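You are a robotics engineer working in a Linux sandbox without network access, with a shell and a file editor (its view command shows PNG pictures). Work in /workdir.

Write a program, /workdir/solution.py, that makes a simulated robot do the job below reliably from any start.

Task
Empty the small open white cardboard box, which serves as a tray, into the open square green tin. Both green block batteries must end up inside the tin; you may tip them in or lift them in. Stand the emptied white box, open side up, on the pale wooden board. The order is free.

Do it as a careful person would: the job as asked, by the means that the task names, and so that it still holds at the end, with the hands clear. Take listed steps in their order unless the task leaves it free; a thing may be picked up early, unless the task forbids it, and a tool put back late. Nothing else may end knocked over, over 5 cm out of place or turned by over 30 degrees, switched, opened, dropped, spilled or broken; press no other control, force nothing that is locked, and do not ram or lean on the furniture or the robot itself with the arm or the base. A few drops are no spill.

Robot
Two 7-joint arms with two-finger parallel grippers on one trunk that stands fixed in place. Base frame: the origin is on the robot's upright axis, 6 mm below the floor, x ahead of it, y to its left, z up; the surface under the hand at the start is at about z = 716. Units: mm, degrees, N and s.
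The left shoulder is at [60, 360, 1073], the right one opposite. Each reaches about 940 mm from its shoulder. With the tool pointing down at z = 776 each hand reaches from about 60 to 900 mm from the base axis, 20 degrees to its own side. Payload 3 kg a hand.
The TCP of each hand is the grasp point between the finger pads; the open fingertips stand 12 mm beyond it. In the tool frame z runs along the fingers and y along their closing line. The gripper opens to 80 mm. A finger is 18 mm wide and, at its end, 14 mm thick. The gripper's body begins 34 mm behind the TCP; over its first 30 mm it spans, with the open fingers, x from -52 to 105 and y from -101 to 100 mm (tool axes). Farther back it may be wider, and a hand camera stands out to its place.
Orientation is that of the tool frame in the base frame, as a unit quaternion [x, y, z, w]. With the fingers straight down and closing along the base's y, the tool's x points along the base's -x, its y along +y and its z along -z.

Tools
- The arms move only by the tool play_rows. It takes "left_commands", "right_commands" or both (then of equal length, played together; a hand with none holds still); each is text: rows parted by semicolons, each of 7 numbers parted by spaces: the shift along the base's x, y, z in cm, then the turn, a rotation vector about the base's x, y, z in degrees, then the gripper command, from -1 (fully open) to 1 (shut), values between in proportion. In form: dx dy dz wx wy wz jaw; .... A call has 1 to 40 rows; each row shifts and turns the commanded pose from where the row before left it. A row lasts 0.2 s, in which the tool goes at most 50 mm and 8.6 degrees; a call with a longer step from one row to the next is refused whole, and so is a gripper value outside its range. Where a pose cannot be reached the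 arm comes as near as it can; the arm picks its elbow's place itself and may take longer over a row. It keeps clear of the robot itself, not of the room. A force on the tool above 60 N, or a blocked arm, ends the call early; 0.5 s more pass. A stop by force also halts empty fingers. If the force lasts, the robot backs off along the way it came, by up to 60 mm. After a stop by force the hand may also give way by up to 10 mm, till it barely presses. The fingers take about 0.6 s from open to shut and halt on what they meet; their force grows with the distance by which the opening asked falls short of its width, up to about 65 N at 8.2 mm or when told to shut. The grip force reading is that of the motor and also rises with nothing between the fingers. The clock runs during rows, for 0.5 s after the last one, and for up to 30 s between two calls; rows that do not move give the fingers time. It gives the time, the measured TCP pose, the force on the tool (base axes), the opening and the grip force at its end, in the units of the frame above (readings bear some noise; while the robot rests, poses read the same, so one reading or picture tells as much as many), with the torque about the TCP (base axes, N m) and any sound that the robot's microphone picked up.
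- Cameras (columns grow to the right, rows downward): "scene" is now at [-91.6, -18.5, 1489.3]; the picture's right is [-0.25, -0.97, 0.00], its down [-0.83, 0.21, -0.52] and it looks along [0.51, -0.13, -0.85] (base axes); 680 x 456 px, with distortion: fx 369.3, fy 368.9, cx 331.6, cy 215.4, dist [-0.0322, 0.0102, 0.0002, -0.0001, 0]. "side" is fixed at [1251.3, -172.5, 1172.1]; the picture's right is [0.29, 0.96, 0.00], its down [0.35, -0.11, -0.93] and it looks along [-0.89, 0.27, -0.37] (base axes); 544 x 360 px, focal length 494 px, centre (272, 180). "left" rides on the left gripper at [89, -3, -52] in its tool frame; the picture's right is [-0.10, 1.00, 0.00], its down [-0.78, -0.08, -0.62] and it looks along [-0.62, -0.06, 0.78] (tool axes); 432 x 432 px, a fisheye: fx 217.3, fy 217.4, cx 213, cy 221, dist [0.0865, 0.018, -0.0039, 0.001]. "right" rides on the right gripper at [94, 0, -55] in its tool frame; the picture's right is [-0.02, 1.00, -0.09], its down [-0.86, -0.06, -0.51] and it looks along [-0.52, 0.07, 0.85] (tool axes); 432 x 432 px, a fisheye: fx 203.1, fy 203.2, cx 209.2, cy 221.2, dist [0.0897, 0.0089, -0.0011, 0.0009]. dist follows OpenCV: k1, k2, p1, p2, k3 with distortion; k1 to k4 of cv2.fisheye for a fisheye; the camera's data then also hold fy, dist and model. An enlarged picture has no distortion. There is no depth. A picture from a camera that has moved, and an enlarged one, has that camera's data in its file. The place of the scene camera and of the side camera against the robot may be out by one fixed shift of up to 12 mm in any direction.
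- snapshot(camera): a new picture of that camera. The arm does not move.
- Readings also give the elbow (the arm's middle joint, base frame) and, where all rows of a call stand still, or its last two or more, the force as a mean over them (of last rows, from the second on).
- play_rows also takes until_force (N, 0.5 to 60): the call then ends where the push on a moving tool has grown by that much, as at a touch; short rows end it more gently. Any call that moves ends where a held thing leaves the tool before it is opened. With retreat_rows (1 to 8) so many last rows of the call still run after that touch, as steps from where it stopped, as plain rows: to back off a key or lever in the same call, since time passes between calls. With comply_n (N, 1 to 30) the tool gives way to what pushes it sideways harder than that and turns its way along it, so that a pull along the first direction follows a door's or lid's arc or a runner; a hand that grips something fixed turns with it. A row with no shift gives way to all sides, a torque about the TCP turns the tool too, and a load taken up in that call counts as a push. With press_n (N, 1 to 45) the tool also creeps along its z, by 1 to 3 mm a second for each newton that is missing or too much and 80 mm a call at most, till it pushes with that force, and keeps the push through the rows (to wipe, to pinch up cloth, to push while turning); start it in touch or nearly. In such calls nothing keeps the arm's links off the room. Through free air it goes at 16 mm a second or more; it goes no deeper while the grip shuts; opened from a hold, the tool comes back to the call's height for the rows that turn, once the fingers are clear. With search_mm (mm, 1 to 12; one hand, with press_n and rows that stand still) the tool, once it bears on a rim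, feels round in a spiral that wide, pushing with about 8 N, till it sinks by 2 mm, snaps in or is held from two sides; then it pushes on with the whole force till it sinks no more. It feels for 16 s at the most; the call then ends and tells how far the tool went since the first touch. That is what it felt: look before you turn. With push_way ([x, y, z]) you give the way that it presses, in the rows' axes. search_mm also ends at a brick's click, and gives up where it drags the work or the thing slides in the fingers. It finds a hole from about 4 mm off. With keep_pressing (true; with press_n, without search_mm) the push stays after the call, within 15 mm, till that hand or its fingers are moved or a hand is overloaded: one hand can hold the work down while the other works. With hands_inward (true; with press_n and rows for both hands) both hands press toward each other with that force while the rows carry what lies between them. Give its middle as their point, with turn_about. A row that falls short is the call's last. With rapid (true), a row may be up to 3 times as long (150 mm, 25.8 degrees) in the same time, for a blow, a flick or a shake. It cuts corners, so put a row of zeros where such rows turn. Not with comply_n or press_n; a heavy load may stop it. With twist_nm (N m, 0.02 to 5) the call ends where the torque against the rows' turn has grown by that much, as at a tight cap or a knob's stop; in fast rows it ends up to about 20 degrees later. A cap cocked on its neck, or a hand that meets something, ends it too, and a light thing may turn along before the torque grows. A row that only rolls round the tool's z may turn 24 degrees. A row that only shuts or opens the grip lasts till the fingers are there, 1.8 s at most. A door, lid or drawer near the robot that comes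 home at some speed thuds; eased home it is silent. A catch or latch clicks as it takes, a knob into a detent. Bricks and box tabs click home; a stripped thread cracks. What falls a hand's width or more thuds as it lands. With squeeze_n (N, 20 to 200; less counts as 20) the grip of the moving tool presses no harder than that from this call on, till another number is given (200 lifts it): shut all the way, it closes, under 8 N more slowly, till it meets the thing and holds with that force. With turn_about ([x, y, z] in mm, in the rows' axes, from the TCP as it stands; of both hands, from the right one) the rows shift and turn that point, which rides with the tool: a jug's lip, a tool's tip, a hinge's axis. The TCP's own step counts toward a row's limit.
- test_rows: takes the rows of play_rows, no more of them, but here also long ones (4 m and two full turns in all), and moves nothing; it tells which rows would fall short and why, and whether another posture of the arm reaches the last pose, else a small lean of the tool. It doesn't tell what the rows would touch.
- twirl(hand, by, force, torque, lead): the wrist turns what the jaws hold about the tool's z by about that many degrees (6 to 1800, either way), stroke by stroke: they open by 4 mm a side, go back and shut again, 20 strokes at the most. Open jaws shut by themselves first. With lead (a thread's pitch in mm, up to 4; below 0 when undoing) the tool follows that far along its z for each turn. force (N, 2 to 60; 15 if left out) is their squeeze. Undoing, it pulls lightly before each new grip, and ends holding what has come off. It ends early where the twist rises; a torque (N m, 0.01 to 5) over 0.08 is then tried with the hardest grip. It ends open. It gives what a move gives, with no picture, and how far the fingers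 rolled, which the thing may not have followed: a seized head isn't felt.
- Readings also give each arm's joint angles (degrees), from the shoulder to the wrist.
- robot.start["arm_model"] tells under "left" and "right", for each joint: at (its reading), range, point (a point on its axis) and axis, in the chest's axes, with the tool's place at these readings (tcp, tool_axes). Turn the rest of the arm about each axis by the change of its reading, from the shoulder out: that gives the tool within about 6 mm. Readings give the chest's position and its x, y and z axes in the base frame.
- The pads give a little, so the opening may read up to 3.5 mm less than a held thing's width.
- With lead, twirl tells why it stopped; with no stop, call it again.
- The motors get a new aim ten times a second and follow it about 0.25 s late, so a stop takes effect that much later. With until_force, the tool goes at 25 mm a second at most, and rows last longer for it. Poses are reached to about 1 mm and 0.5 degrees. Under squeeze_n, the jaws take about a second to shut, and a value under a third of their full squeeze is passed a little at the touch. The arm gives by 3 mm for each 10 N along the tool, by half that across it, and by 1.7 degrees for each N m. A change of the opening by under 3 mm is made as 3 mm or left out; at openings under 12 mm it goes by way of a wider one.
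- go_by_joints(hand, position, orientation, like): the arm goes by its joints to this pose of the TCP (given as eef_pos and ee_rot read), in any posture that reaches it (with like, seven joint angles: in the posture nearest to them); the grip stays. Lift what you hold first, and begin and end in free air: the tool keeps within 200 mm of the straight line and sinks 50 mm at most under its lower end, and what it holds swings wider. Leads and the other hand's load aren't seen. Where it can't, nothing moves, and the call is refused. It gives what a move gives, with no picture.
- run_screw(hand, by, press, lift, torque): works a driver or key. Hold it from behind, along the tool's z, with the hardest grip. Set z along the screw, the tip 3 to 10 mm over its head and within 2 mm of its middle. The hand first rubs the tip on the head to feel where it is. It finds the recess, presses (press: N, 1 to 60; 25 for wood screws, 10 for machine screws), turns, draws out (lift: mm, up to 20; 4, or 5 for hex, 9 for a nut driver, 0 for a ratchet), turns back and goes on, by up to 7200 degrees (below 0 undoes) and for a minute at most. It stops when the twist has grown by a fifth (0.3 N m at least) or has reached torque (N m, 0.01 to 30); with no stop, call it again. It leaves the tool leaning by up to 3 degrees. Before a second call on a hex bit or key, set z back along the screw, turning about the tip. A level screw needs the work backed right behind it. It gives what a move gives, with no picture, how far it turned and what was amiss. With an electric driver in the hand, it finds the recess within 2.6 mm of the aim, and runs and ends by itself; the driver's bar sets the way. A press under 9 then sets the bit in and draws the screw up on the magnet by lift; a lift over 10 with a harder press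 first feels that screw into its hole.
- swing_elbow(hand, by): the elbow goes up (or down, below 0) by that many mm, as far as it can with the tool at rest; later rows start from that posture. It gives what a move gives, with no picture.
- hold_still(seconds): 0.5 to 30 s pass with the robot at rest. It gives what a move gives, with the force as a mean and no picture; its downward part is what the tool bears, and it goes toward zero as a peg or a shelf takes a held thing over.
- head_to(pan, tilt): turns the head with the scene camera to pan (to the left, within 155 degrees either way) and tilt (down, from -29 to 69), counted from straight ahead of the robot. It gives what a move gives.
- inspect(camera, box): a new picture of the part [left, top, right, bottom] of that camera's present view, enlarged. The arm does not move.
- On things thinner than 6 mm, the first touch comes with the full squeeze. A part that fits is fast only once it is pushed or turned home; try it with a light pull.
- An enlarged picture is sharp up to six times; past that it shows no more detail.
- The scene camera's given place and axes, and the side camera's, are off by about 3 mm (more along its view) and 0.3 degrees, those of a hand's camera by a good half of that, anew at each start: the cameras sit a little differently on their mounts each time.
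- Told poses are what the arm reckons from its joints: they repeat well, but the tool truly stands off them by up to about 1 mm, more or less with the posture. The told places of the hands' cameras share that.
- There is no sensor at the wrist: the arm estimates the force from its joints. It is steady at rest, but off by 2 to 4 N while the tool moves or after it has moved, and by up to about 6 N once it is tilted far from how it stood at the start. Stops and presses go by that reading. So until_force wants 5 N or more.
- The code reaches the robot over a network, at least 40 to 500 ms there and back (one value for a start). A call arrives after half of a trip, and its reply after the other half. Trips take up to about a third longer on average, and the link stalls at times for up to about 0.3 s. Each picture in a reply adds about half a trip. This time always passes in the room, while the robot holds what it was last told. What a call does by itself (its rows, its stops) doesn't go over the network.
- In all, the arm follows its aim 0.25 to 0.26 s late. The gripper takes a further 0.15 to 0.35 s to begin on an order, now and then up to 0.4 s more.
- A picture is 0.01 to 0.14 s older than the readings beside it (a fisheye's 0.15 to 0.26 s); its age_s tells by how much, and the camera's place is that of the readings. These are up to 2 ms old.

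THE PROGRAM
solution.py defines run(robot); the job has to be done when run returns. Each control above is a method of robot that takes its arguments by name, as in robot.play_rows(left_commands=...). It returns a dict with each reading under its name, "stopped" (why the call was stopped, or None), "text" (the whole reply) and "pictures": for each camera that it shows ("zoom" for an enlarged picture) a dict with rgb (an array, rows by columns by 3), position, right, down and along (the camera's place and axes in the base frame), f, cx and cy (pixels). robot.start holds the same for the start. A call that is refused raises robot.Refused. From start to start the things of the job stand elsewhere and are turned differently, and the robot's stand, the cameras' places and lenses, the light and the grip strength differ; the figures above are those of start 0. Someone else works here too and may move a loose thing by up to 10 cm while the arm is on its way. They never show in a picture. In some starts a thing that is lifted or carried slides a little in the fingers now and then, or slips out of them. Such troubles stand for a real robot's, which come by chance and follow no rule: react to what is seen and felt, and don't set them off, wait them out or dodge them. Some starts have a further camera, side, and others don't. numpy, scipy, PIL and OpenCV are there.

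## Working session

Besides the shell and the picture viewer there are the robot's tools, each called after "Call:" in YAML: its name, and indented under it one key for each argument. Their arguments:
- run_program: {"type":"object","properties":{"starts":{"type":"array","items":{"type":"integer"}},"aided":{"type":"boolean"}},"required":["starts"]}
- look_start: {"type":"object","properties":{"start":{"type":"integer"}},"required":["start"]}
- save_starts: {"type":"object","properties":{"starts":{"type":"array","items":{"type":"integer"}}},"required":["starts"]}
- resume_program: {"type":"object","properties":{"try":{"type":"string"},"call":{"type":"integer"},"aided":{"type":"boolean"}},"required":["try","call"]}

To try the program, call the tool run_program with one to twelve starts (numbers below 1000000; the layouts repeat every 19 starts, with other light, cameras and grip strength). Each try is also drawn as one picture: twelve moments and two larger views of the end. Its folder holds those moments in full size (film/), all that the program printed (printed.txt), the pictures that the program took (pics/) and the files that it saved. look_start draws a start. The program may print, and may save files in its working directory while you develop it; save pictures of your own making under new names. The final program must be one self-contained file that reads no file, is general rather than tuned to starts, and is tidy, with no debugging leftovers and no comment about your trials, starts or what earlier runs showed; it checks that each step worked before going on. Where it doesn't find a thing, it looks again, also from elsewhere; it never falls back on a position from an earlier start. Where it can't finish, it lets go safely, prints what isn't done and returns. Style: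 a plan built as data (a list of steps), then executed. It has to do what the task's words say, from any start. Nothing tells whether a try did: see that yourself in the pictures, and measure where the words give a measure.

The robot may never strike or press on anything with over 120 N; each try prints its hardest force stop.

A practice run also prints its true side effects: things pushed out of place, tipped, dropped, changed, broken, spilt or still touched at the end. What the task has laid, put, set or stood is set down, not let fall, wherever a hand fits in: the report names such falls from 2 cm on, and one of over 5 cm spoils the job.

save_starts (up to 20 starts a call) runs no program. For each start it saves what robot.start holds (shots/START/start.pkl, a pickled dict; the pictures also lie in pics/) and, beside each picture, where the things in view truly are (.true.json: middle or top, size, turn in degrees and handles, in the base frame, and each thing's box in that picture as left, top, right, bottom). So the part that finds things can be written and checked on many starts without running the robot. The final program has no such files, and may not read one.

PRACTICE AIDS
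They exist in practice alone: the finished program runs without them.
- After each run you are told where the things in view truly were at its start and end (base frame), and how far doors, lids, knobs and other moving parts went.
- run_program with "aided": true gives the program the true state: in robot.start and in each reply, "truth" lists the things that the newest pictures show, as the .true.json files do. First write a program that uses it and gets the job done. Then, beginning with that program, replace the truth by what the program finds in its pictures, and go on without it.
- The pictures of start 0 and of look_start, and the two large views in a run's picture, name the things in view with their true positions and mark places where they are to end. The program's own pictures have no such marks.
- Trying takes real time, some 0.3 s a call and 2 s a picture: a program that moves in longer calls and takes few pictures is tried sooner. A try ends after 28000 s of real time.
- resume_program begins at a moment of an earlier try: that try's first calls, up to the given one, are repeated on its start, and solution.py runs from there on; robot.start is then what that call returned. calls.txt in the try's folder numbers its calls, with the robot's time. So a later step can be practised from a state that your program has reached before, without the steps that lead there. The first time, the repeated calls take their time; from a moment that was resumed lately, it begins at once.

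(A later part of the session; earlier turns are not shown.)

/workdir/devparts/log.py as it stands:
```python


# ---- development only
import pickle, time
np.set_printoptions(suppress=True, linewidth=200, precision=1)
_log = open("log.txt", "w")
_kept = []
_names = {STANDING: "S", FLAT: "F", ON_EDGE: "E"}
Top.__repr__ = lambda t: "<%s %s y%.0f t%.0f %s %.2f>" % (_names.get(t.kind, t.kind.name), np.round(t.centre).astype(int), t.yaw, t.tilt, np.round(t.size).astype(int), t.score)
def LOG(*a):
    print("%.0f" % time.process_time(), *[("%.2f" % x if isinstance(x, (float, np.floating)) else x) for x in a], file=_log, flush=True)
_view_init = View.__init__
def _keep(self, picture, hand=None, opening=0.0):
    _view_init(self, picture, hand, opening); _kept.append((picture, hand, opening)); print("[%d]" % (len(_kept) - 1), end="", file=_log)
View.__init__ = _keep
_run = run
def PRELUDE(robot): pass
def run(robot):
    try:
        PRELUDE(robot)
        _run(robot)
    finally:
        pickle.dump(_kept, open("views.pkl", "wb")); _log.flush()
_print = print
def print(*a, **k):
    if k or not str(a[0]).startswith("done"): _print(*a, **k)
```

Call:
run_program:
  starts: [2,4,6,8,10,18]

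```text
start 2: the program ran to its end; ended at 432 s after 342 calls; force stops 0; side effects: white box tipped; picture: runs/014_start2/film.png
truly, at the start (base frame, mm): block battery middle [807.0, 170.0, 733.0], turned -130.0 degrees; biscuit tin middle [554.0, -6.0, 732.0], turned -31.0 degrees; block battery middle [773.0, 129.0, 733.0], turned -130.0 degrees; inner box middle [790.0, 149.0, 736.0], turned -130.0 degrees; pine board top top [537.0, -200.0, 725.0], turned -35.0 degrees; pine board middle [537.0, -200.0, 716.0], turned -35.0 degrees; glass plate middle [771.0, -134.0, 711.0], turned -140.0 degrees; biscuit tin lid middle [912.0, -271.0, 713.0], turned -71.0 degrees; granite tile middle [776.0, -427.0, 714.0], turned -118.0 degrees; sound meter middle [938.0, -25.0, 719.0], turned -62.0 degrees
truly, at the end (base frame, mm): block battery middle [553.0, -53.0, 723.0], turned -130.0 degrees; biscuit tin middle [552.0, -27.0, 732.0], turned -48.0 degrees; block battery middle [567.0, -8.0, 719.0], turned -78.0 degrees; inner box middle [659.0, -112.0, 748.0], turned -133.0 degrees; pine board top top [536.0, -202.0, 725.0], turned -34.0 degrees; pine board middle [536.0, -202.0, 716.0], turned -34.0 degrees; glass plate middle [771.0, -134.0, 711.0], turned -140.0 degrees; granite tile middle [776.0, -427.0, 714.0], turned -118.0 degrees; speaker carton middle [495.0, -809.0, 942.0], turned -125.0 degrees; biscuit tin lid middle [912.0, -271.0, 713.0], turned -71.0 degrees
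truly, parts that move: sound meter power button slides from 0 (shut) to 1 (open) mm: -0 at the start, -0 to -0 on the way, -0 at the end; sound meter hold button slides from 0 (shut) to 1 (open) mm: -0 at the start, -0 to -0 on the way, -0 at the end; black speaker card slot slides from 0 (shut) to 0 (open) mm: 0 at the start, 0 to 0 on the way, 0 at the end; music player minus button slides from 0 (shut) to 1 (open) mm: -0 at the start, -0 to -0 on the way, -0 at the end; music player plus button slides from 0 (shut) to 1 (open) mm: -0 at the start, -0 to -0 on the way, -0 at the end; music player play button slides from 0 (shut) to 1 (open) mm: -0 at the start, -0 to -0 on the way, -0 at the end; spray bottle trigger turns from 0 (shut) to 20 (open) degrees: -0 at the start, -0 to -0 on the way, -0 at the end
trouble: TEST slip of the battery
trouble: TEST slip of the battery
trouble: TEST slip of the battery
trouble: TEST slip of the box
trouble: the box was not found
trouble: the box can't be taken
trouble: the box can't be taken
trouble: the box can't be taken
trouble: the box can't be taken
trouble: the box can't be taken
trouble: the box can't be taken
trouble: the box can't be taken
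not done: stand the empty box on the board; take the hand away

start 4: the program ran to its end; ended at 387 s after 299 calls; force stops 0; side effects: none; picture: runs/014_start4/film.png
truly, at the start (base frame, mm): block battery middle [793.0, 61.0, 756.0], turned -141.0 degrees; biscuit tin middle [583.0, -26.0, 753.0], turned 0.0 degrees; block battery middle [751.0, 28.0, 756.0], turned -141.0 degrees; inner box middle [772.0, 44.0, 759.0], turned -141.0 degrees; pine board top top [449.0, -238.0, 748.0], turned -35.0 degrees; glass plate middle [654.0, -239.0, 733.0], turned -109.0 degrees; pine board middle [449.0, -238.0, 739.0], turned -35.0 degrees; biscuit tin lid middle [795.0, -396.0, 736.0], turned -150.0 degrees; sound meter hold button middle [880.0, -189.0, 755.0], slid to -0.0 (shut 0.0, open 1.0); sound meter power button middle [885.0, -167.0, 755.0], slid to -0.0 (shut 0.0, open 1.0); sound meter middle [910.0, -184.0, 742.0], turned -103.0 degrees; granite tile middle [616.0, -515.0, 737.0], turned -166.0 degrees
truly, at the end (base frame, mm): block battery middle [541.0, -33.0, 741.0], turned -28.0 degrees; biscuit tin middle [543.0, -37.0, 753.0], turned 19.0 degrees; block battery middle [570.0, -51.0, 756.0], turned -128.0 degrees; inner box middle [450.0, -241.0, 779.0], turned -125.0 degrees; pine board top top [449.0, -238.0, 748.0], turned -35.0 degrees; speaker carton middle [282.0, -854.0, 970.0], turned -136.0 degrees
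truly, parts that move: sound meter hold button slides from 0 (shut) to 1 (open) mm: -0 at the start, -0 to -0 on the way, -0 at the end; sound meter power button slides from 0 (shut) to 1 (open) mm: -0 at the start, -0 to -0 on the way, -0 at the end; music player minus button slides from 0 (shut) to 1 (open) mm: -0 at the start, -0 to -0 on the way, -0 at the end; music player plus button slides from 0 (shut) to 1 (open) mm: -0 at the start, -0 to -0 on the way, -0 at the end; music player play button slides from 0 (shut) to 1 (open) mm: -0 at the start, -0 to -0 on the way, -0 at the end
trouble: TEST slip of the battery
trouble: TEST slip of the battery
trouble: TEST slip of the battery
trouble: TEST slip of the box
trouble: the box seems to have moved
trouble: TEST slip of the box

start 6: the program ran to its end; ended at 618 s after 496 calls; force stops 0; side effects: none; picture: runs/014_start6/film.png
truly, at the start (base frame, mm): block battery middle [849.0, 133.0, 769.0], turned -134.0 degrees; biscuit tin middle [729.0, -55.0, 769.0], turned -139.0 degrees; block battery middle [811.0, 94.0, 769.0], turned -134.0 degrees; inner box middle [830.0, 113.0, 773.0], turned -134.0 degrees; pine board top top [541.0, -227.0, 761.0], turned -54.0 degrees; pine board middle [541.0, -227.0, 752.0], turned -54.0 degrees; glass plate middle [805.0, -201.0, 746.0], turned -138.0 degrees
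truly, at the end (base frame, mm): block battery middle [746.0, -39.0, 770.0], turned -134.0 degrees; biscuit tin middle [730.0, -55.0, 769.0], turned -139.0 degrees; block battery middle [712.0, -68.0, 770.0], turned -133.0 degrees; inner box middle [718.0, -13.0, 826.0], turned -135.0 degrees; pine board top top [541.0, -227.0, 761.0], turned -54.0 degrees; pine board middle [541.0, -227.0, 752.0], turned -54.0 degrees; glass plate middle [805.0, -201.0, 746.0], turned -138.0 degrees
truly, parts that move: sound meter hold button slides from 0 (shut) to 1 (open) mm: -0 at the start, -0 to -0 on the way, -0 at the end; sound meter power button slides from 0 (shut) to 1 (open) mm: -0 at the start, -0 to -0 on the way, -0 at the end; music player minus button slides from 0 (shut) to 1 (open) mm: -0 at the start, -0 to -0 on the way, -0 at the end; music player plus button slides from 0 (shut) to 1 (open) mm: -0 at the start, -0 to -0 on the way, -0 at the end; music player play button slides from 0 (shut) to 1 (open) mm: -0 at the start, -0 to -0 on the way, -0 at the end
trouble: TEST slip of the battery
trouble: TEST slip of the box
trouble: TEST slip of the box
trouble: the box was not found
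trouble: the box can't be taken
trouble: the box was not found
trouble: the box was not found
trouble: the box was not found
trouble: the box was not found
trouble: the box was not found
trouble: the box was not found
trouble: the box can't be taken
trouble: the box was not found
not done: stand the empty box on the board; take the hand away

start 8: the program ran to its end; ended at 326 s after 240 calls; force stops 0; side effects: none; picture: runs/014_start8/film.png
truly, at the start (base frame, mm): block battery middle [753.0, 156.0, 733.0], turned -135.0 degrees; biscuit tin middle [588.0, 7.0, 731.0], turned -95.0 degrees; block battery middle [716.0, 119.0, 733.0], turned -135.0 degrees; inner box middle [734.0, 137.0, 736.0], turned -135.0 degrees; pine board top top [435.0, -191.0, 725.0], turned -45.0 degrees; spray bottle trigger middle [796.0, -517.0, 915.0], turned to -0.0 degrees (shut 0.0, open 20.0); glass plate middle [655.0, -171.0, 710.0], turned -168.0 degrees; pine board middle [435.0, -191.0, 715.0], turned -45.0 degrees; granite tile middle [651.0, -447.0, 713.0], turned -159.0 degrees; biscuit tin lid middle [812.0, -301.0, 713.0], turned -128.0 degrees; sound meter hold button middle [804.0, -61.0, 732.0], slid to -0.0 (shut 0.0, open 1.0); sound meter middle [818.0, -87.0, 719.0], turned -172.0 degrees; sound meter power button middle [826.0, -58.0, 732.0], slid to -0.0 (shut 0.0, open 1.0)
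truly, at the end (base frame, mm): block battery middle [567.0, 9.0, 733.0], turned -131.0 degrees; biscuit tin middle [588.0, 7.0, 731.0], turned -95.0 degrees; block battery middle [603.0, -24.0, 733.0], turned -143.0 degrees; inner box middle [650.0, 27.0, 786.0], turned -145.0 degrees; pine board top top [435.0, -191.0, 725.0], turned -45.0 degrees; pine board middle [435.0, -191.0, 715.0], turned -45.0 degrees; glass plate middle [655.0, -171.0, 710.0], turned -168.0 degrees; speaker carton middle [359.0, -794.0, 937.0], turned -130.0 degrees
truly, parts that move: spray bottle trigger turns from 0 (shut) to 20 (open) degrees: -0 at the start, -0 to -0 on the way, -0 at the end; sound meter hold button slides from 0 (shut) to 1 (open) mm: -0 at the start, -0 to -0 on the way, -0 at the end; sound meter power button slides from 0 (shut) to 1 (open) mm: -0 at the start, -0 to -0 on the way, -0 at the end; music player minus button slides from 0 (shut) to 1 (open) mm: -0 at the start, -0 to -0 on the way, -0 at the end; music player plus button slides from 0 (shut) to 1 (open) mm: -0 at the start, -0 to -0 on the way, -0 at the end; music player play button slides from 0 (shut) to 1 (open) mm: -0 at the start, -0 to -0 on the way, -0 at the end
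trouble: TEST slip of the battery
trouble: TEST slip of the box
trouble: the box was not found
trouble: the box can't be taken
trouble: the box can't be taken
trouble: the box can't be taken
trouble: the box can't be taken
trouble: the box can't be taken
trouble: the box can't be taken
trouble: the box can't be taken
not done: stand the empty box on the board; take the hand away

start 10: the program ran to its end; ended at 154 s after 87 calls; force stops 0; side effects: none; picture: runs/014_start10/film.png
truly, at the start (base frame, mm): block battery middle [798.0, 152.0, 830.0], turned -134.0 degrees; biscuit tin middle [565.0, 10.0, 830.0], turned 63.0 degrees; block battery middle [757.0, 110.0, 830.0], turned -134.0 degrees; inner box middle [778.0, 131.0, 834.0], turned -134.0 degrees; pine board top top [457.0, -223.0, 822.0], turned -60.0 degrees; pine board middle [457.0, -223.0, 811.0], turned -60.0 degrees; glass plate middle [682.0, -189.0, 805.0], turned -154.0 degrees; sound meter hold button middle [844.0, -119.0, 829.0], slid to -0.0 (shut 0.0, open 1.0)
truly, at the end (base frame, mm): block battery middle [613.0, 49.0, 819.0], turned 71.0 degrees; biscuit tin middle [576.0, 24.0, 830.0], turned 63.0 degrees; block battery middle [577.0, 81.0, 815.0], turned 63.0 degrees; inner box middle [458.0, -225.0, 855.0], turned -150.0 degrees; pine board top top [457.0, -223.0, 822.0], turned -60.0 degrees
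truly, parts that move: sound meter hold button slides from 0 (shut) to 1 (open) mm: -0 at the start, -0 to -0 on the way, -0 at the end; sound meter power button slides from 0 (shut) to 1 (open) mm: -0 at the start, -0 to -0 on the way, -0 at the end
trouble: TEST slip of the battery

start 18: the program ran to its end; ended at 615 s after 401 calls; force stops 0; side effects: none; picture: runs/014_start18/film.png
truly, at the start (base frame, mm): block battery middle [803.0, 10.0, 750.0], turned -142.0 degrees; biscuit tin middle [629.0, -78.0, 747.0], turned -166.0 degrees; block battery middle [761.0, -23.0, 750.0], turned -142.0 degrees; inner box middle [782.0, -7.0, 753.0], turned -142.0 degrees; pine board top top [444.0, -277.0, 742.0], turned -59.0 degrees; pine board middle [444.0, -277.0, 733.0], turned -59.0 degrees; glass plate middle [680.0, -280.0, 727.0], turned -149.0 degrees; sound meter hold button middle [823.0, -233.0, 749.0], slid to -0.0 (shut 0.0, open 1.0); sound meter power button middle [821.0, -210.0, 749.0], slid to -0.0 (shut 0.0, open 1.0)
truly, at the end (base frame, mm): block battery middle [605.0, -107.0, 750.0], turned -142.0 degrees; biscuit tin middle [623.0, -82.0, 747.0], turned -167.0 degrees; block battery middle [724.0, -185.0, 732.0], turned -115.0 degrees; inner box middle [443.0, -276.0, 772.0], turned -150.0 degrees; pine board top top [445.0, -278.0, 742.0], turned -59.0 degrees; pine board middle [445.0, -278.0, 733.0], turned -59.0 degrees; glass plate middle [680.0, -280.0, 727.0], turned -149.0 degrees; sound meter power button middle [821.0, -210.0, 749.0], slid to -0.0 (shut 0.0, open 1.0); sound meter hold button middle [823.0, -233.0, 749.0], slid to -0.0 (shut 0.0, open 1.0); sound meter middle [849.0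, -219.0, 736.0], turned -85.0 degrees
truly, parts that move: sound meter hold button slides from 0 (shut) to 1 (open) mm: -0 at the start, -0 to -0 on the way, -0 at the end; sound meter power button slides from 0 (shut) to 1 (open) mm: -0 at the start, -0 to -0 on the way, -0 at the end; music player minus button slides from 0 (shut) to 1 (open) mm: -0 at the start, -0 to -0 on the way, -0 at the end; music player plus button slides from 0 (shut) to 1 (open) mm: -0 at the start, -0 to -0 on the way, -0 at the end; music player play button slides from 0 (shut) to 1 (open) mm: -0 at the start, -0 to -0 on the way, -0 at the end
trouble: TEST slip of the battery
trouble: TEST slip of the box
trouble: the box seems to have moved
trouble: TEST slip of the box
trouble: no battery can be taken
trouble: no battery can be taken
trouble: no battery can be taken
trouble: no battery can be taken
trouble: no battery can be taken
trouble: no battery can be taken
not done: put the second battery into the tin; stand the empty box on the board; take the hand away
```

```bash
cd /workdir && ls && wc -l parts/* && cat build.sh show.sh && ./show.sh 014 'route|TROUBLE|stray|measure box|batteries .' 220
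```

```text
backup
build.sh
dev.py
dev_common.py
devparts
ed.py
exp
mont.py
parts
pics
runs
shots
show.sh
solution.py
start0
t0.py
t1.py
t2.py
t3.py
t4.py
t5.py
   11 parts/a_head.py
   50 parts/b_geom.py
   92 parts/c_view.py
  192 parts/d_find.py
  144 parts/e_arm.py
  158 parts/f_scene.py
  210 parts/g_plan.py
  226 parts/h_job.py
 1083 total
#!/bin/bash
# build.sh final | build.sh [extra dev parts]
cd /workdir
if [ "$1" = final ]; then cat parts/*.py | grep -v '^ *LOG(' > solution.py
else cat parts/*.py devparts/log.py "$@" > solution.py; fi
python3 -c "import ast;ast.parse(open('solution.py').read())" && wc -l solution.py
#!/bin/bash
# show.sh RUNPREFIX [pattern]
for d in /workdir/runs/$1*; do echo "== $(basename $d)"; grep -E "${2:-TROUBLE|gripped|pour|stray|batteries .|measure tin}" $d/log.txt | sed -E 's/^(\[[0-9]+\])*(\[[0-9]+\])[0-9]+ /\2 /; s/^[0-9]+ //; s/ +/ /g; s/\[ /[/g; s/ t0 / /g' | cut -c1-${3:-150}; done
== 014_start10
[12] measure box <box [779 130 869] y46 [136 84] 0.96>
batteries 0.85<S [799 151 852] y46 [28 18] 0.89>
batteries 0.81<S [759 108 853] y46 [28 18] 0.86>
route [758. 108. 938.] [556. -12. 938.]
TROUBLE TEST slip of the battery
[19] measure box <box [778 131 869] y46 [136 84] 0.95>
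batteries 0.89<E [769 122 831] y16 [47 18] 0.90>
batteries 0.80<S [813 166 852] y60 [28 19] 0.88>
route [477. -47. 944.] [406. -207. 944.]
batteries 0.79<E [613 47 832] y53 [47 18] 0.85>
batteries 0.63<F [576 81 823] y154 [46 26] 0.71>
[28] measure box <box [459 -225 889] y30 [136 84] 0.91>
== 014_start18
[12] measure box <box [782 -7 788] y38 [124 77] 0.96>
batteries 0.90<S [802 10 772] y38 [26 17] 0.94>
batteries 0.89<S [761 -23 773] y38 [25 17] 0.93>
route [760. -23. 852.] [611. -105. 852.]
TROUBLE TEST slip of the battery
batteries 0.26<S [664 -20 778] y140 [34 21] 0.30>
[19] measure box <box [782 -6 788] y38 [124 77] 0.95>
batteries 0.89<S [802 10 772] y38 [26 17] 0.93>
route [803. 10. 854.] [605. -107. 854.]
batteries 0.84<S [604 -108 772] y38 [26 17] 0.87>
[27] measure box <box [782 -6 788] y38 [124 77] 0.95>
[31] strays <F [723 -184 744] y155 [45 30] 0.85> <E [855 -217 756] y90 [40 20] 0.74> <F [877 184 744] y135 [45 30] 0.51> <F [884 -161 744] y35 [40 30] 0.50>
[34] batteries 0.85<F [722 -184 742] y155 [43 25] 0.97>
batteries 0.31<S [760 -141 779] y115 [23 14] 0.60>
route [759. 23. 844.] [425. -245. 844.]
TROUBLE TEST slip of the box
batteries 0.82<S [604 -107 771] y38 [26 17] 0.85>
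[41] measure box <box [758 -24 787] y37 [124 77] 0.93>
[45] strays <F [723 -182 744] y160 [45 30] 0.87> <E [855 -218 752] y90 [40 20] 0.74> <F [972 -209 744] y115 [40 30] 0.57> <F [505 -341 744] y110 [55 30] 0.55>
[48] batteries 0.88<F [722 -184 742] y155 [42 25] 0.96>
batteries 0.27<S [743 -151 769] y32 [24 18] 0.45>
TROUBLE the box seems to have moved
batteries 0.83<S [604 -108 772] y38 [26 17] 0.85>
[55] measure box <box [821 45 788] y37 [124 77] 0.95>
[59] strays <F [723 -182 744] y155 [45 30] 0.87> <F [857 -219 748] y90 [40 25] 0.57> <F [972 99 748] y35 [40 20] 0.48> <F [840 -80 748] y110 [40 30] 0.48>
[62] batteries 0.86<F [722 -184 742] y155 [43 25] 0.97>
batteries 0.31<S [761 -133 777] y31 [27 15] 0.53>
route [799. 75. 844.] [424. -245. 844.]
TROUBLE TEST slip of the box
batteries 0.82<S [604 -107 772] y38 [25 17] 0.86>
[69] measure box <box [820 46 788] y37 [124 77] 0.95>
[73] strays <F [722 -182 744] y155 [45 25] 0.86> <E [856 -218 752] y90 [40 20] 0.68> <F [503 -343 744] y115 [55 30] 0.48> <F [876 175 744] y60 [40 30] 0.48>
[76] batteries 0.88<F [722 -184 742] y155 [42 25] 0.97>
batteries 0.26<S [768 -141 779] y118 [26 17] 0.45>
route [798. 74. 844.] [424. -246. 844.]
batteries 0.85<S [604 -107 772] y38 [26 17] 0.88>
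batteries 0.27<S [581 -148 779] y100 [20 18] 0.30>
[85] measure box <box [442 -276 806] y30 [124 77] 0.91>
[89] strays <F [724 -183 744] y155 [45 25] 0.86> <F [847 -90 744] y30 [40 25] 0.46> <F [556 -420 744] y30 [45 30] 0.46> <S [551 -268 777] y20 [25 15] 0.45>
[92] batteries 0.96<S [718 -182 739] y155 [33 25] 0.97>
batteries 0.60<S [750 -140 774] y31 [31 16] 0.86>
TROUBLE no battery can be taken
batteries 0.80<S [604 -106 771] y38 [26 17] 0.83>
[98] measure box <box [444 -275 809] y31 [124 77] 0.85>
[102] strays <F [724 -181 744] y160 [45 25] 0.87> <F [858 -218 748] y90 [40 25] 0.63> <F [363 -171 744] y40 [40 20] 0.47> <S [710 -170 769] y50 [30 15] 0.46>
[105] batteries 0.87<F [722 -184 742] y155 [43 25] 0.96>
batteries 0.34<S [754 -144 770] y31 [30 18] 0.53>
TROUBLE no battery can be taken
batteries 0.81<S [605 -107 771] y38 [26 17] 0.84>
[111] measure box <box [443 -276 807] y30 [124 77] 0.91>
[115] strays <F [724 -182 744] y155 [45 25] 0.84> <F [508 -357 744] y125 [40 30] 0.50> <F [554 -420 744] y25 [40 30] 0.49> <S [614 -270 781] y120 [20 20] 0.43>
[118] batteries 0.85<F [722 -184 742] y155 [42 25] 0.97>
batteries 0.29<E [767 -146 756] y13 [38 17] 0.46>
TROUBLE no battery can be taken
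batteries 0.82<S [605 -106 772] y38 [25 17] 0.87>
[124] measure box <box [443 -275 807] y30 [124 77] 0.91>
[128] strays <F [724 -182 744] y155 [45 30] 0.86> <F [858 -218 748] y90 [40 25] 0.73> <F [844 -94 744] y115 [40 30] 0.51> <F [885 -158 744] y35 [40 30] 0.47>
[131] batteries 0.88<F [722 -184 742] y155 [42 25] 0.97>
batteries 0.28<S [700 -121 778] y6 [22 18] 0.26>
TROUBLE no battery can be taken
batteries 0.81<S [605 -107 772] y38 [26 17] 0.86>
[137] measure box <box [442 -276 806] y30 [124 77] 0.92>
[141] strays <F [724 -182 744] y155 [45 25] 0.84> <F [857 -220 748] y95 [40 25] 0.46> <F [505 -356 744] y120 [40 30] 0.46> <S [730 -139 781] y160 [30 20] 0.42>
[144] batteries 0.96<S [714 -182 754] y155 [29 23] 0.97>
batteries 0.53<S [749 -145 744] y32 [26 18] 0.71>
TROUBLE no battery can be taken
batteries 0.77<S [605 -106 771] y38 [26 17] 0.82>
[150] measure box <box [453 -268 812] y29 t9 [124 77] 0.87>
batteries 0.27<S [510 -192 906] y158 [10 6] 0.45>
[154] strays <F [725 -182 744] y155 [45 25] 0.88> <F [858 -220 748] y90 [40 25] 0.68> <F [845 -94 744] y125 [40 30] 0.54> <S [644 -259 769] y40 [20 20] 0.51>
[157] batteries 0.93<F [722 -185 738] y155 [43 25] 0.97>
batteries 0.57<S [758 -144 729] y32 [27 19] 0.87>
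TROUBLE no battery can be taken
batteries 0.81<S [604 -107 771] y38 [26 17] 0.85>
batteries 0.26<S [632 -143 785] y29 [28 13] 0.36>
== 014_start2
[12] measure box <box [791 149 771] y50 [123 76] 0.96>
batteries 0.91<S [808 169 756] y50 [25 17] 0.95>
batteries 0.89<S [774 128 756] y50 [25 17] 0.94>
route [774. 128. 836.] [544. -24. 836.]
TROUBLE TEST slip of the battery
[19] measure box <box [790 150 770] y50 [123 76] 0.94>
batteries 0.87<S [807 170 754] y51 [26 17] 0.95>
route [808. 170. 835.] [545. -23. 835.]
TROUBLE TEST slip of the battery
[26] measure box <box [791 149 771] y50 [123 76] 0.92>
[30] strays <F [650 104 726] y0 [45 25] 0.88> <E [945 -22 737] y115 [40 20] 0.70> <S [657 60 751] y45 [30 20] 0.68> <F [871 79 726] y45 [40 20] 0.51>
[33] batteries 0.95<F [651 103 726] y3 [42 25] 0.97>
batteries 0.86<S [655 57 751] y51 [25 17] 0.95>
route [655. 57. 820.] [544. -23. 820.]
TROUBLE TEST slip of the battery
[40] measure box <box [791 149 771] y50 [123 76] 0.94>
[44] strays <F [651 104 726] y0 [45 25] 0.90> <E [644 14 734] y90 [45 20] 0.88> <F [598 -244 726] y55 [40 30] 0.45> <F [869 74 726] y0 [40 30] 0.43>
[47] batteries 0.96<F [651 103 725] y3 [42 24] 0.97>
route [651. 102. 801.] [567. -13. 801.]
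batteries 0.91<F [568 -12 730] y18 [42 25] 0.94>
[55] measure box <box [791 149 770] y50 [123 76] 0.94>
[59] strays <E [644 14 734] y90 [45 15] 0.86> <E [946 -21 737] y125 [40 20] 0.52> <S [920 7 762] y50 [25 15] 0.51> <F [871 77 726] y45 [40 20] 0.49>
[62] batteries 0.95<E [643 11 734] y90 [42 16] 0.97>
batteries 0.37<S [680 -20 761] y45 [29 19] 0.49>
route [643. 10. 810.] [550. -55. 810.]
batteries 0.94<E [552 -53 737] y-0 [42 17] 0.93>
batteries 0.92<F [570 -8 729] y12 [42 25] 0.94>
[70] measure box <box [791 149 770] y50 [123 76] 0.95>
route [819. 125. 835.] [568. -222. 835.]
TROUBLE TEST slip of the box
[74] measure box
[81] measure box <box [908 -260 734] y20 [123 76] 0.66>
[84] measure box <box [668 -93 781] y40 t16 [123 76] 0.28>
[87] measure box <box [574 -198 795] y53 t5 [123 76] 0.48>
TROUBLE the box was not found
[90] measure box
[97] measure box <box [546 -194 792] y46 t13 [123 76] 0.34>
[100] measure box <box [654 -104 799] y49 t21 [123 76] 0.37>
[103] measure box <box [902 -250 768] y7 t25 [123 76] 0.75>
batteries 0.34<S [817 -178 975] y141 [0 0] 0.00>
TROUBLE the box can't be taken
[109] measure box <box [886 -274 778] y110 [123 76] 0.77>
batteries 0.49<S [912 -333 764] y135 [19 18] 0.87>
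batteries 0.34<E [889 -251 749] y110 [47 14] 0.59>
TROUBLE the box can't be taken
[115] measure box <box [885 -277 777] y110 [123 76] 0.73>
batteries 0.54<S [906 -333 768] y136 [17 17] 0.91>
batteries 0.40<S [826 -256 854] y109 [12 8] 0.70>
TROUBLE the box can't be taken
[121] measure box <box [889 -273 777] y110 [123 76] 0.70>
batteries 0.52<S [910 -329 771] y136 [21 17] 0.89>
batteries 0.39<S [776 -237 972] y109 [0 0] 0.59>
TROUBLE the box can't be taken
[127] measure box <box [888 -274 778] y110 [123 76] 0.71>
batteries 0.52<S [774 -243 971] y136 [0 0] 0.92>
batteries 0.36<S [771 -241 975] y110 [0 0] 0.58>
TROUBLE the box can't be taken
[133] measure box <box [884 -278 778] y110 [123 76] 0.72>
batteries 0.51<S [910 -337 764] y137 [18 18] 0.90>
batteries 0.37<S [881 -257 761] y110 [21 14] 0.66>
TROUBLE the box can't be taken
[139] measure box <box [885 -276 780] y110 [123 76] 0.73>
batteries 0.49<S [904 -331 774] y136 [17 17] 0.89>
batteries 0.33<S [830 -254 854] y108 [12 8] 0.72>
TROUBLE the box can't be taken
== 014_start4
batteries 0.32<S [536 -68 777] y88 [33 21] 0.38>
[12] measure box <box [775 45 790] y39 [125 77] 0.94>
batteries 0.90<S [796 61 775] y38 [26 17] 0.93>
batteries 0.87<S [754 28 775] y38 [25 17] 0.90>
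route [754. 28. 855.] [565. -25. 855.]
TROUBLE TEST slip of the battery
batteries 0.32<S [540 25 775] y0 [30 20] 0.34>
[19] measure box <box [775 45 790] y39 [125 77] 0.92>
batteries 0.90<S [796 62 775] y38 [26 17] 0.92>
route [795. 62. 856.] [565. -24. 856.]
TROUBLE TEST slip of the battery
batteries 0.29<S [542 -77 771] y-0 [30 16] 0.27>
[26] measure box <box [775 45 790] y39 [125 77] 0.92>
batteries 0.89<S [796 61 774] y38 [26 17] 0.92>
route [796. 62. 856.] [566. -24. 856.]
TROUBLE TEST slip of the battery
[33] measure box <box [774 45 789] y39 [125 77] 0.91>
[37] strays <F [667 83 743] y105 [45 30] 0.80> <S [689 11 768] y45 [30 20] 0.74> <F [871 236 743] y130 [40 25] 0.48> <F [498 -304 743] y115 [40 30] 0.48>
[40] batteries 0.91<F [668 80 745] y106 [42 25] 0.96>
batteries 0.29<S [681 127 768] y116 [27 21] 0.40>
route [668. 80. 815.] [545. -33. 815.]
batteries 0.73<F [543 -35 747] y62 [42 25] 0.81>
batteries 0.27<S [479 -10 769] y100 [29 14] 0.22>
[48] measure box <box [774 43 789] y39 [125 77] 0.93>
[52] strays <S [690 9 768] y40 [30 20] 0.72> <F [501 -310 743] y130 [45 30] 0.60> <F [839 -46 743] y115 [40 30] 0.53> <F [967 151 743] y35 [40 30] 0.47>
[55] batteries 0.88<S [687 9 769] y38 [26 17] 0.95>
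route [688. 9. 834.] [571. -50. 834.]
batteries 0.75<F [543 -33 747] y61 [42 25] 0.86>
batteries 0.75<S [572 -50 774] y51 [26 17] 0.82>
[63] measure box <box [775 46 789] y39 [125 77] 0.90>
route [798. 16. 850.] [482. -260. 850.]
TROUBLE TEST slip of the box
[67] measure box <box [703 -20 790] y41 [125 77] 0.53>
[74] measure box <box [714 -12 790] y41 [125 77] 0.92>
[80] measure box <box [714 -13 789] y41 [125 77] 0.91>
TROUBLE the box seems to have moved
[84] measure box <box [775 63 790] y41 [125 77] 0.94>
[90] measure box <box [775 63 790] y41 [125 77] 0.91>
route [799. 35. 850.] [482. -259. 850.]
TROUBLE TEST slip of the box
[94] measure box <box [767 53 790] y41 [125 77] 0.92>
[100] measure box <box [767 53 790] y41 [125 77] 0.93>
route [792. 24. 849.] [482. -259. 849.]
[106] measure box <box [453 -240 809] y55 [125 77] 0.89>
== 014_start6
batteries 0.27<S [658 -46 795] y4 [27 20] 0.30>
[12] measure box <box [828 114 803] y46 [126 78] 0.95>
batteries 0.87<S [847 133 786] y47 [26 17] 0.91>
batteries 0.86<S [810 94 787] y46 [26 17] 0.90>
route [809. 94. 864.] [711. -69. 864.]
TROUBLE TEST slip of the battery
batteries 0.26<S [725 -128 792] y22 [31 22] 0.25>
[19] measure box <box [827 113 803] y46 [126 78] 0.95>
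batteries 0.89<S [846 133 787] y46 [26 17] 0.91>
batteries 0.89<S [808 95 787] y47 [26 17] 0.89>
route [808. 95. 866.] [711. -69. 866.]
batteries 0.80<S [710 -68 788] y47 [26 17] 0.87>
[27] measure box <box [827 113 803] y46 [126 78] 0.93>
batteries 0.87<S [846 133 787] y46 [26 17] 0.91>
route [845. 132. 869.] [743. -42. 869.]
batteries 0.80<S [744 -39 786] y48 [26 17] 0.87>
batteries 0.74<S [711 -68 785] y47 [26 17] 0.79>
[35] measure box <box [827 115 803] y46 [126 78] 0.94>
route [800. 141. 866.] [518. -196. 866.]
TROUBLE TEST slip of the box
[39] measure box <box [826 117 803] y46 [126 78] 0.92>
[45] measure box <box [826 117 803] y46 [126 78] 0.93>
route [799. 144. 866.] [517. -197. 866.]
TROUBLE TEST slip of the box
[49] measure box
[56] measure box <box [789 -185 793] y41 t10 [126 78] 0.37>
[59] measure box <box [794 52 795] y128 [126 78] 0.48>
[62] measure box <box [548 -217 828] y37 t16 [126 78] 0.44>
TROUBLE the box was not found
[65] measure box <box [786 85 777] y35 t15 [126 78] 0.45>
[72] measure box <box [787 -174 810] y131 t4 [126 78] 0.47>
[75] measure box <box [795 51 796] y129 [126 78] 0.53>
[78] measure box <box [935 -309 815] y151 [126 78] 0.65>
batteries 0.29<F [918 -315 769] y61 [46 24] 0.63>
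TROUBLE the box can't be taken
[84] measure box <box [835 -329 867] y62 [126 78] 0.57>
[91] measure box <box [797 -192 805] y42 [126 78] 0.28>
[94] measure box <box [553 -223 828] y38 t25 [126 78] 0.43>
[97] measure box <box [755 -194 831] y132 [126 78] 0.51>
TROUBLE the box was not found
[100] measure box <box [906 -321 773] y61 [126 78] 0.69>
[107] measure box <box [805 -187 802] y132 t12 [126 78] 0.37>
[110] measure box <box [793 52 786] y129 t5 [126 78] 0.39>
[113] measure box <box [795 84 786] y47 t13 [126 78] 0.53>
TROUBLE the box was not found
[116] measure box <box [907 -325 759] y60 t10 [126 78] 0.71>
[123] measure box <box [565 -234 801] y40 t24 [126 78] 0.40>
[126] measure box <box [786 -173 807] y130 t6 [126 78] 0.51>
[129] measure box <box [571 -238 813] y37 t10 [126 78] 0.38>
TROUBLE the box was not found
[132] measure box <box [902 -317 752] y62 [126 78] 0.83>
[139] measure box <box [793 -188 808] y41 [126 78] 0.26>
[142] measure box <box [799 46 795] y128 t10 [126 78] 0.45>
[145] measure box <box [578 -206 820] y36 t8 [126 78] 0.51>
TROUBLE the box was not found
[148] measure box <box [864 -301 773] y64 t11 [126 78] 0.52>
[155] measure box <box [802 -176 787] y132 [126 78] 0.35>
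[158] measure box <box [797 50 794] y130 [126 78] 0.43>
[161] measure box <box [873 -304 763] y62 [126 78] 0.47>
TROUBLE the box was not found
[164] measure box <box [874 -304 763] y62 [126 78] 0.48>
[171] measure box <box [803 -179 853] y132 t24 [126 78] 0.50>
[174] measure box <box [796 46 789] y133 [126 78] 0.44>
[177] measure box <box [537 -194 805] y35 t18 [126 78] 0.48>
TROUBLE the box was not found
[180] measure box <box [901 -317 751] y62 [126 78] 0.81>
[187] measure box <box [788 -176 808] y132 [126 78] 0.53>
[190] measure box <box [919 -310 814] y151 [126 78] 0.99>
batteries 0.28<S [899 -288 817] y62 [32 20] 0.59>
TROUBLE the box can't be taken
[196] measure box <box [773 -344 974] y62 [126 78] 0.13>
[203] measure box <box [797 -187 805] y129 t6 [126 78] 0.35>
[206] measure box <box [531 -204 812] y36 [126 78] 0.43>
[209] measure box <box [662 -164 778] y43 t19 [126 78] 0.57>
TROUBLE the box was not found
[212] measure box <box [890 -314 775] y62 t8 [126 78] 0.74>
[219] measure box <box [781 -194 796] y127 t9 [126 78] 0.45>
[222] measure box <box [917 -314 812] y151 [126 78] 0.99>
batteries 0.33<S [823 -209 983] y151 [8 2] 0.55>
== 014_start8
batteries 0.28<S [636 -55 756] y169 [32 21] 0.34>
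[12] measure box <box [736 138 764] y45 [124 77] 0.94>
batteries 0.87<S [755 156 751] y45 [25 17] 0.92>
batteries 0.87<S [717 118 751] y45 [25 17] 0.91>
route [718. 118. 826.] [611. -18. 826.]
batteries 0.78<S [612 -17 751] y45 [25 17] 0.86>
[20] measure box <box [735 140 765] y46 [124 77] 0.92>
batteries 0.86<S [751 160 751] y48 [25 17] 0.92>
route [751. 159. 826.] [567. 10. 826.]
TROUBLE TEST slip of the battery
batteries 0.77<S [611 -17 750] y46 [26 17] 0.84>
[27] measure box <box [735 140 765] y46 [124 77] 0.89>
batteries 0.88<S [755 159 752] y49 [25 17] 0.92>
route [756. 160. 825.] [567. 10. 825.]
batteries 0.75<S [611 -17 750] y46 [25 17] 0.82>
batteries 0.70<S [569 10 751] y47 [25 17] 0.77>
[35] measure box <box [736 139 765] y46 [124 77] 0.91>
route [764. 112. 824.] [464. -218. 824.]
TROUBLE TEST slip of the box
[39] measure box
[46] measure box <box [811 -295 752] y142 [124 77] 0.55>
[49] measure box <box [804 -286 750] y51 t18 [124 77] 0.58>
[52] measure box <box [445 -202 765] y45 [124 77] 0.30>
TROUBLE the box was not found
[55] measure box
[62] measure box <box [811 -303 756] y52 [124 77] 0.64>
batteries 0.40<S [818 -288 751] y66 [32 16] 0.60>
TROUBLE the box can't be taken
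[68] measure box <box [813 -301 756] y52 [124 77] 0.71>
batteries 0.47<S [771 -255 963] y74 [1 0] 0.00>
batteries 0.37<S [770 -255 964] y90 [0 0] 0.00>
TROUBLE the box can't be taken
[74] measure box <box [802 -310 760] y52 [124 77] 0.69>
batteries 0.41<S [814 -294 748] y63 [31 16] 0.60>
TROUBLE the box can't be taken
[80] measure box <box [786 -294 754] y52 t12 [124 77] 0.60>
batteries 0.37<S [833 -291 702] y64 [38 18] 0.55>
TROUBLE the box can't be taken
[86] measure box <box [803 -309 760] y52 [124 77] 0.67>
batteries 0.39<S [818 -292 741] y64 [33 17] 0.61>
TROUBLE the box can't be taken
[92] measure box <box [805 -307 760] y52 [124 77] 0.73>
batteries 0.44<S [822 -292 735] y69 [34 17] 0.59>
TROUBLE the box can't be taken
[98] measure box <box [802 -311 760] y52 [124 77] 0.68>
batteries 0.41<S [812 -294 752] y63 [31 15] 0.61>
TROUBLE the box can't be taken
```

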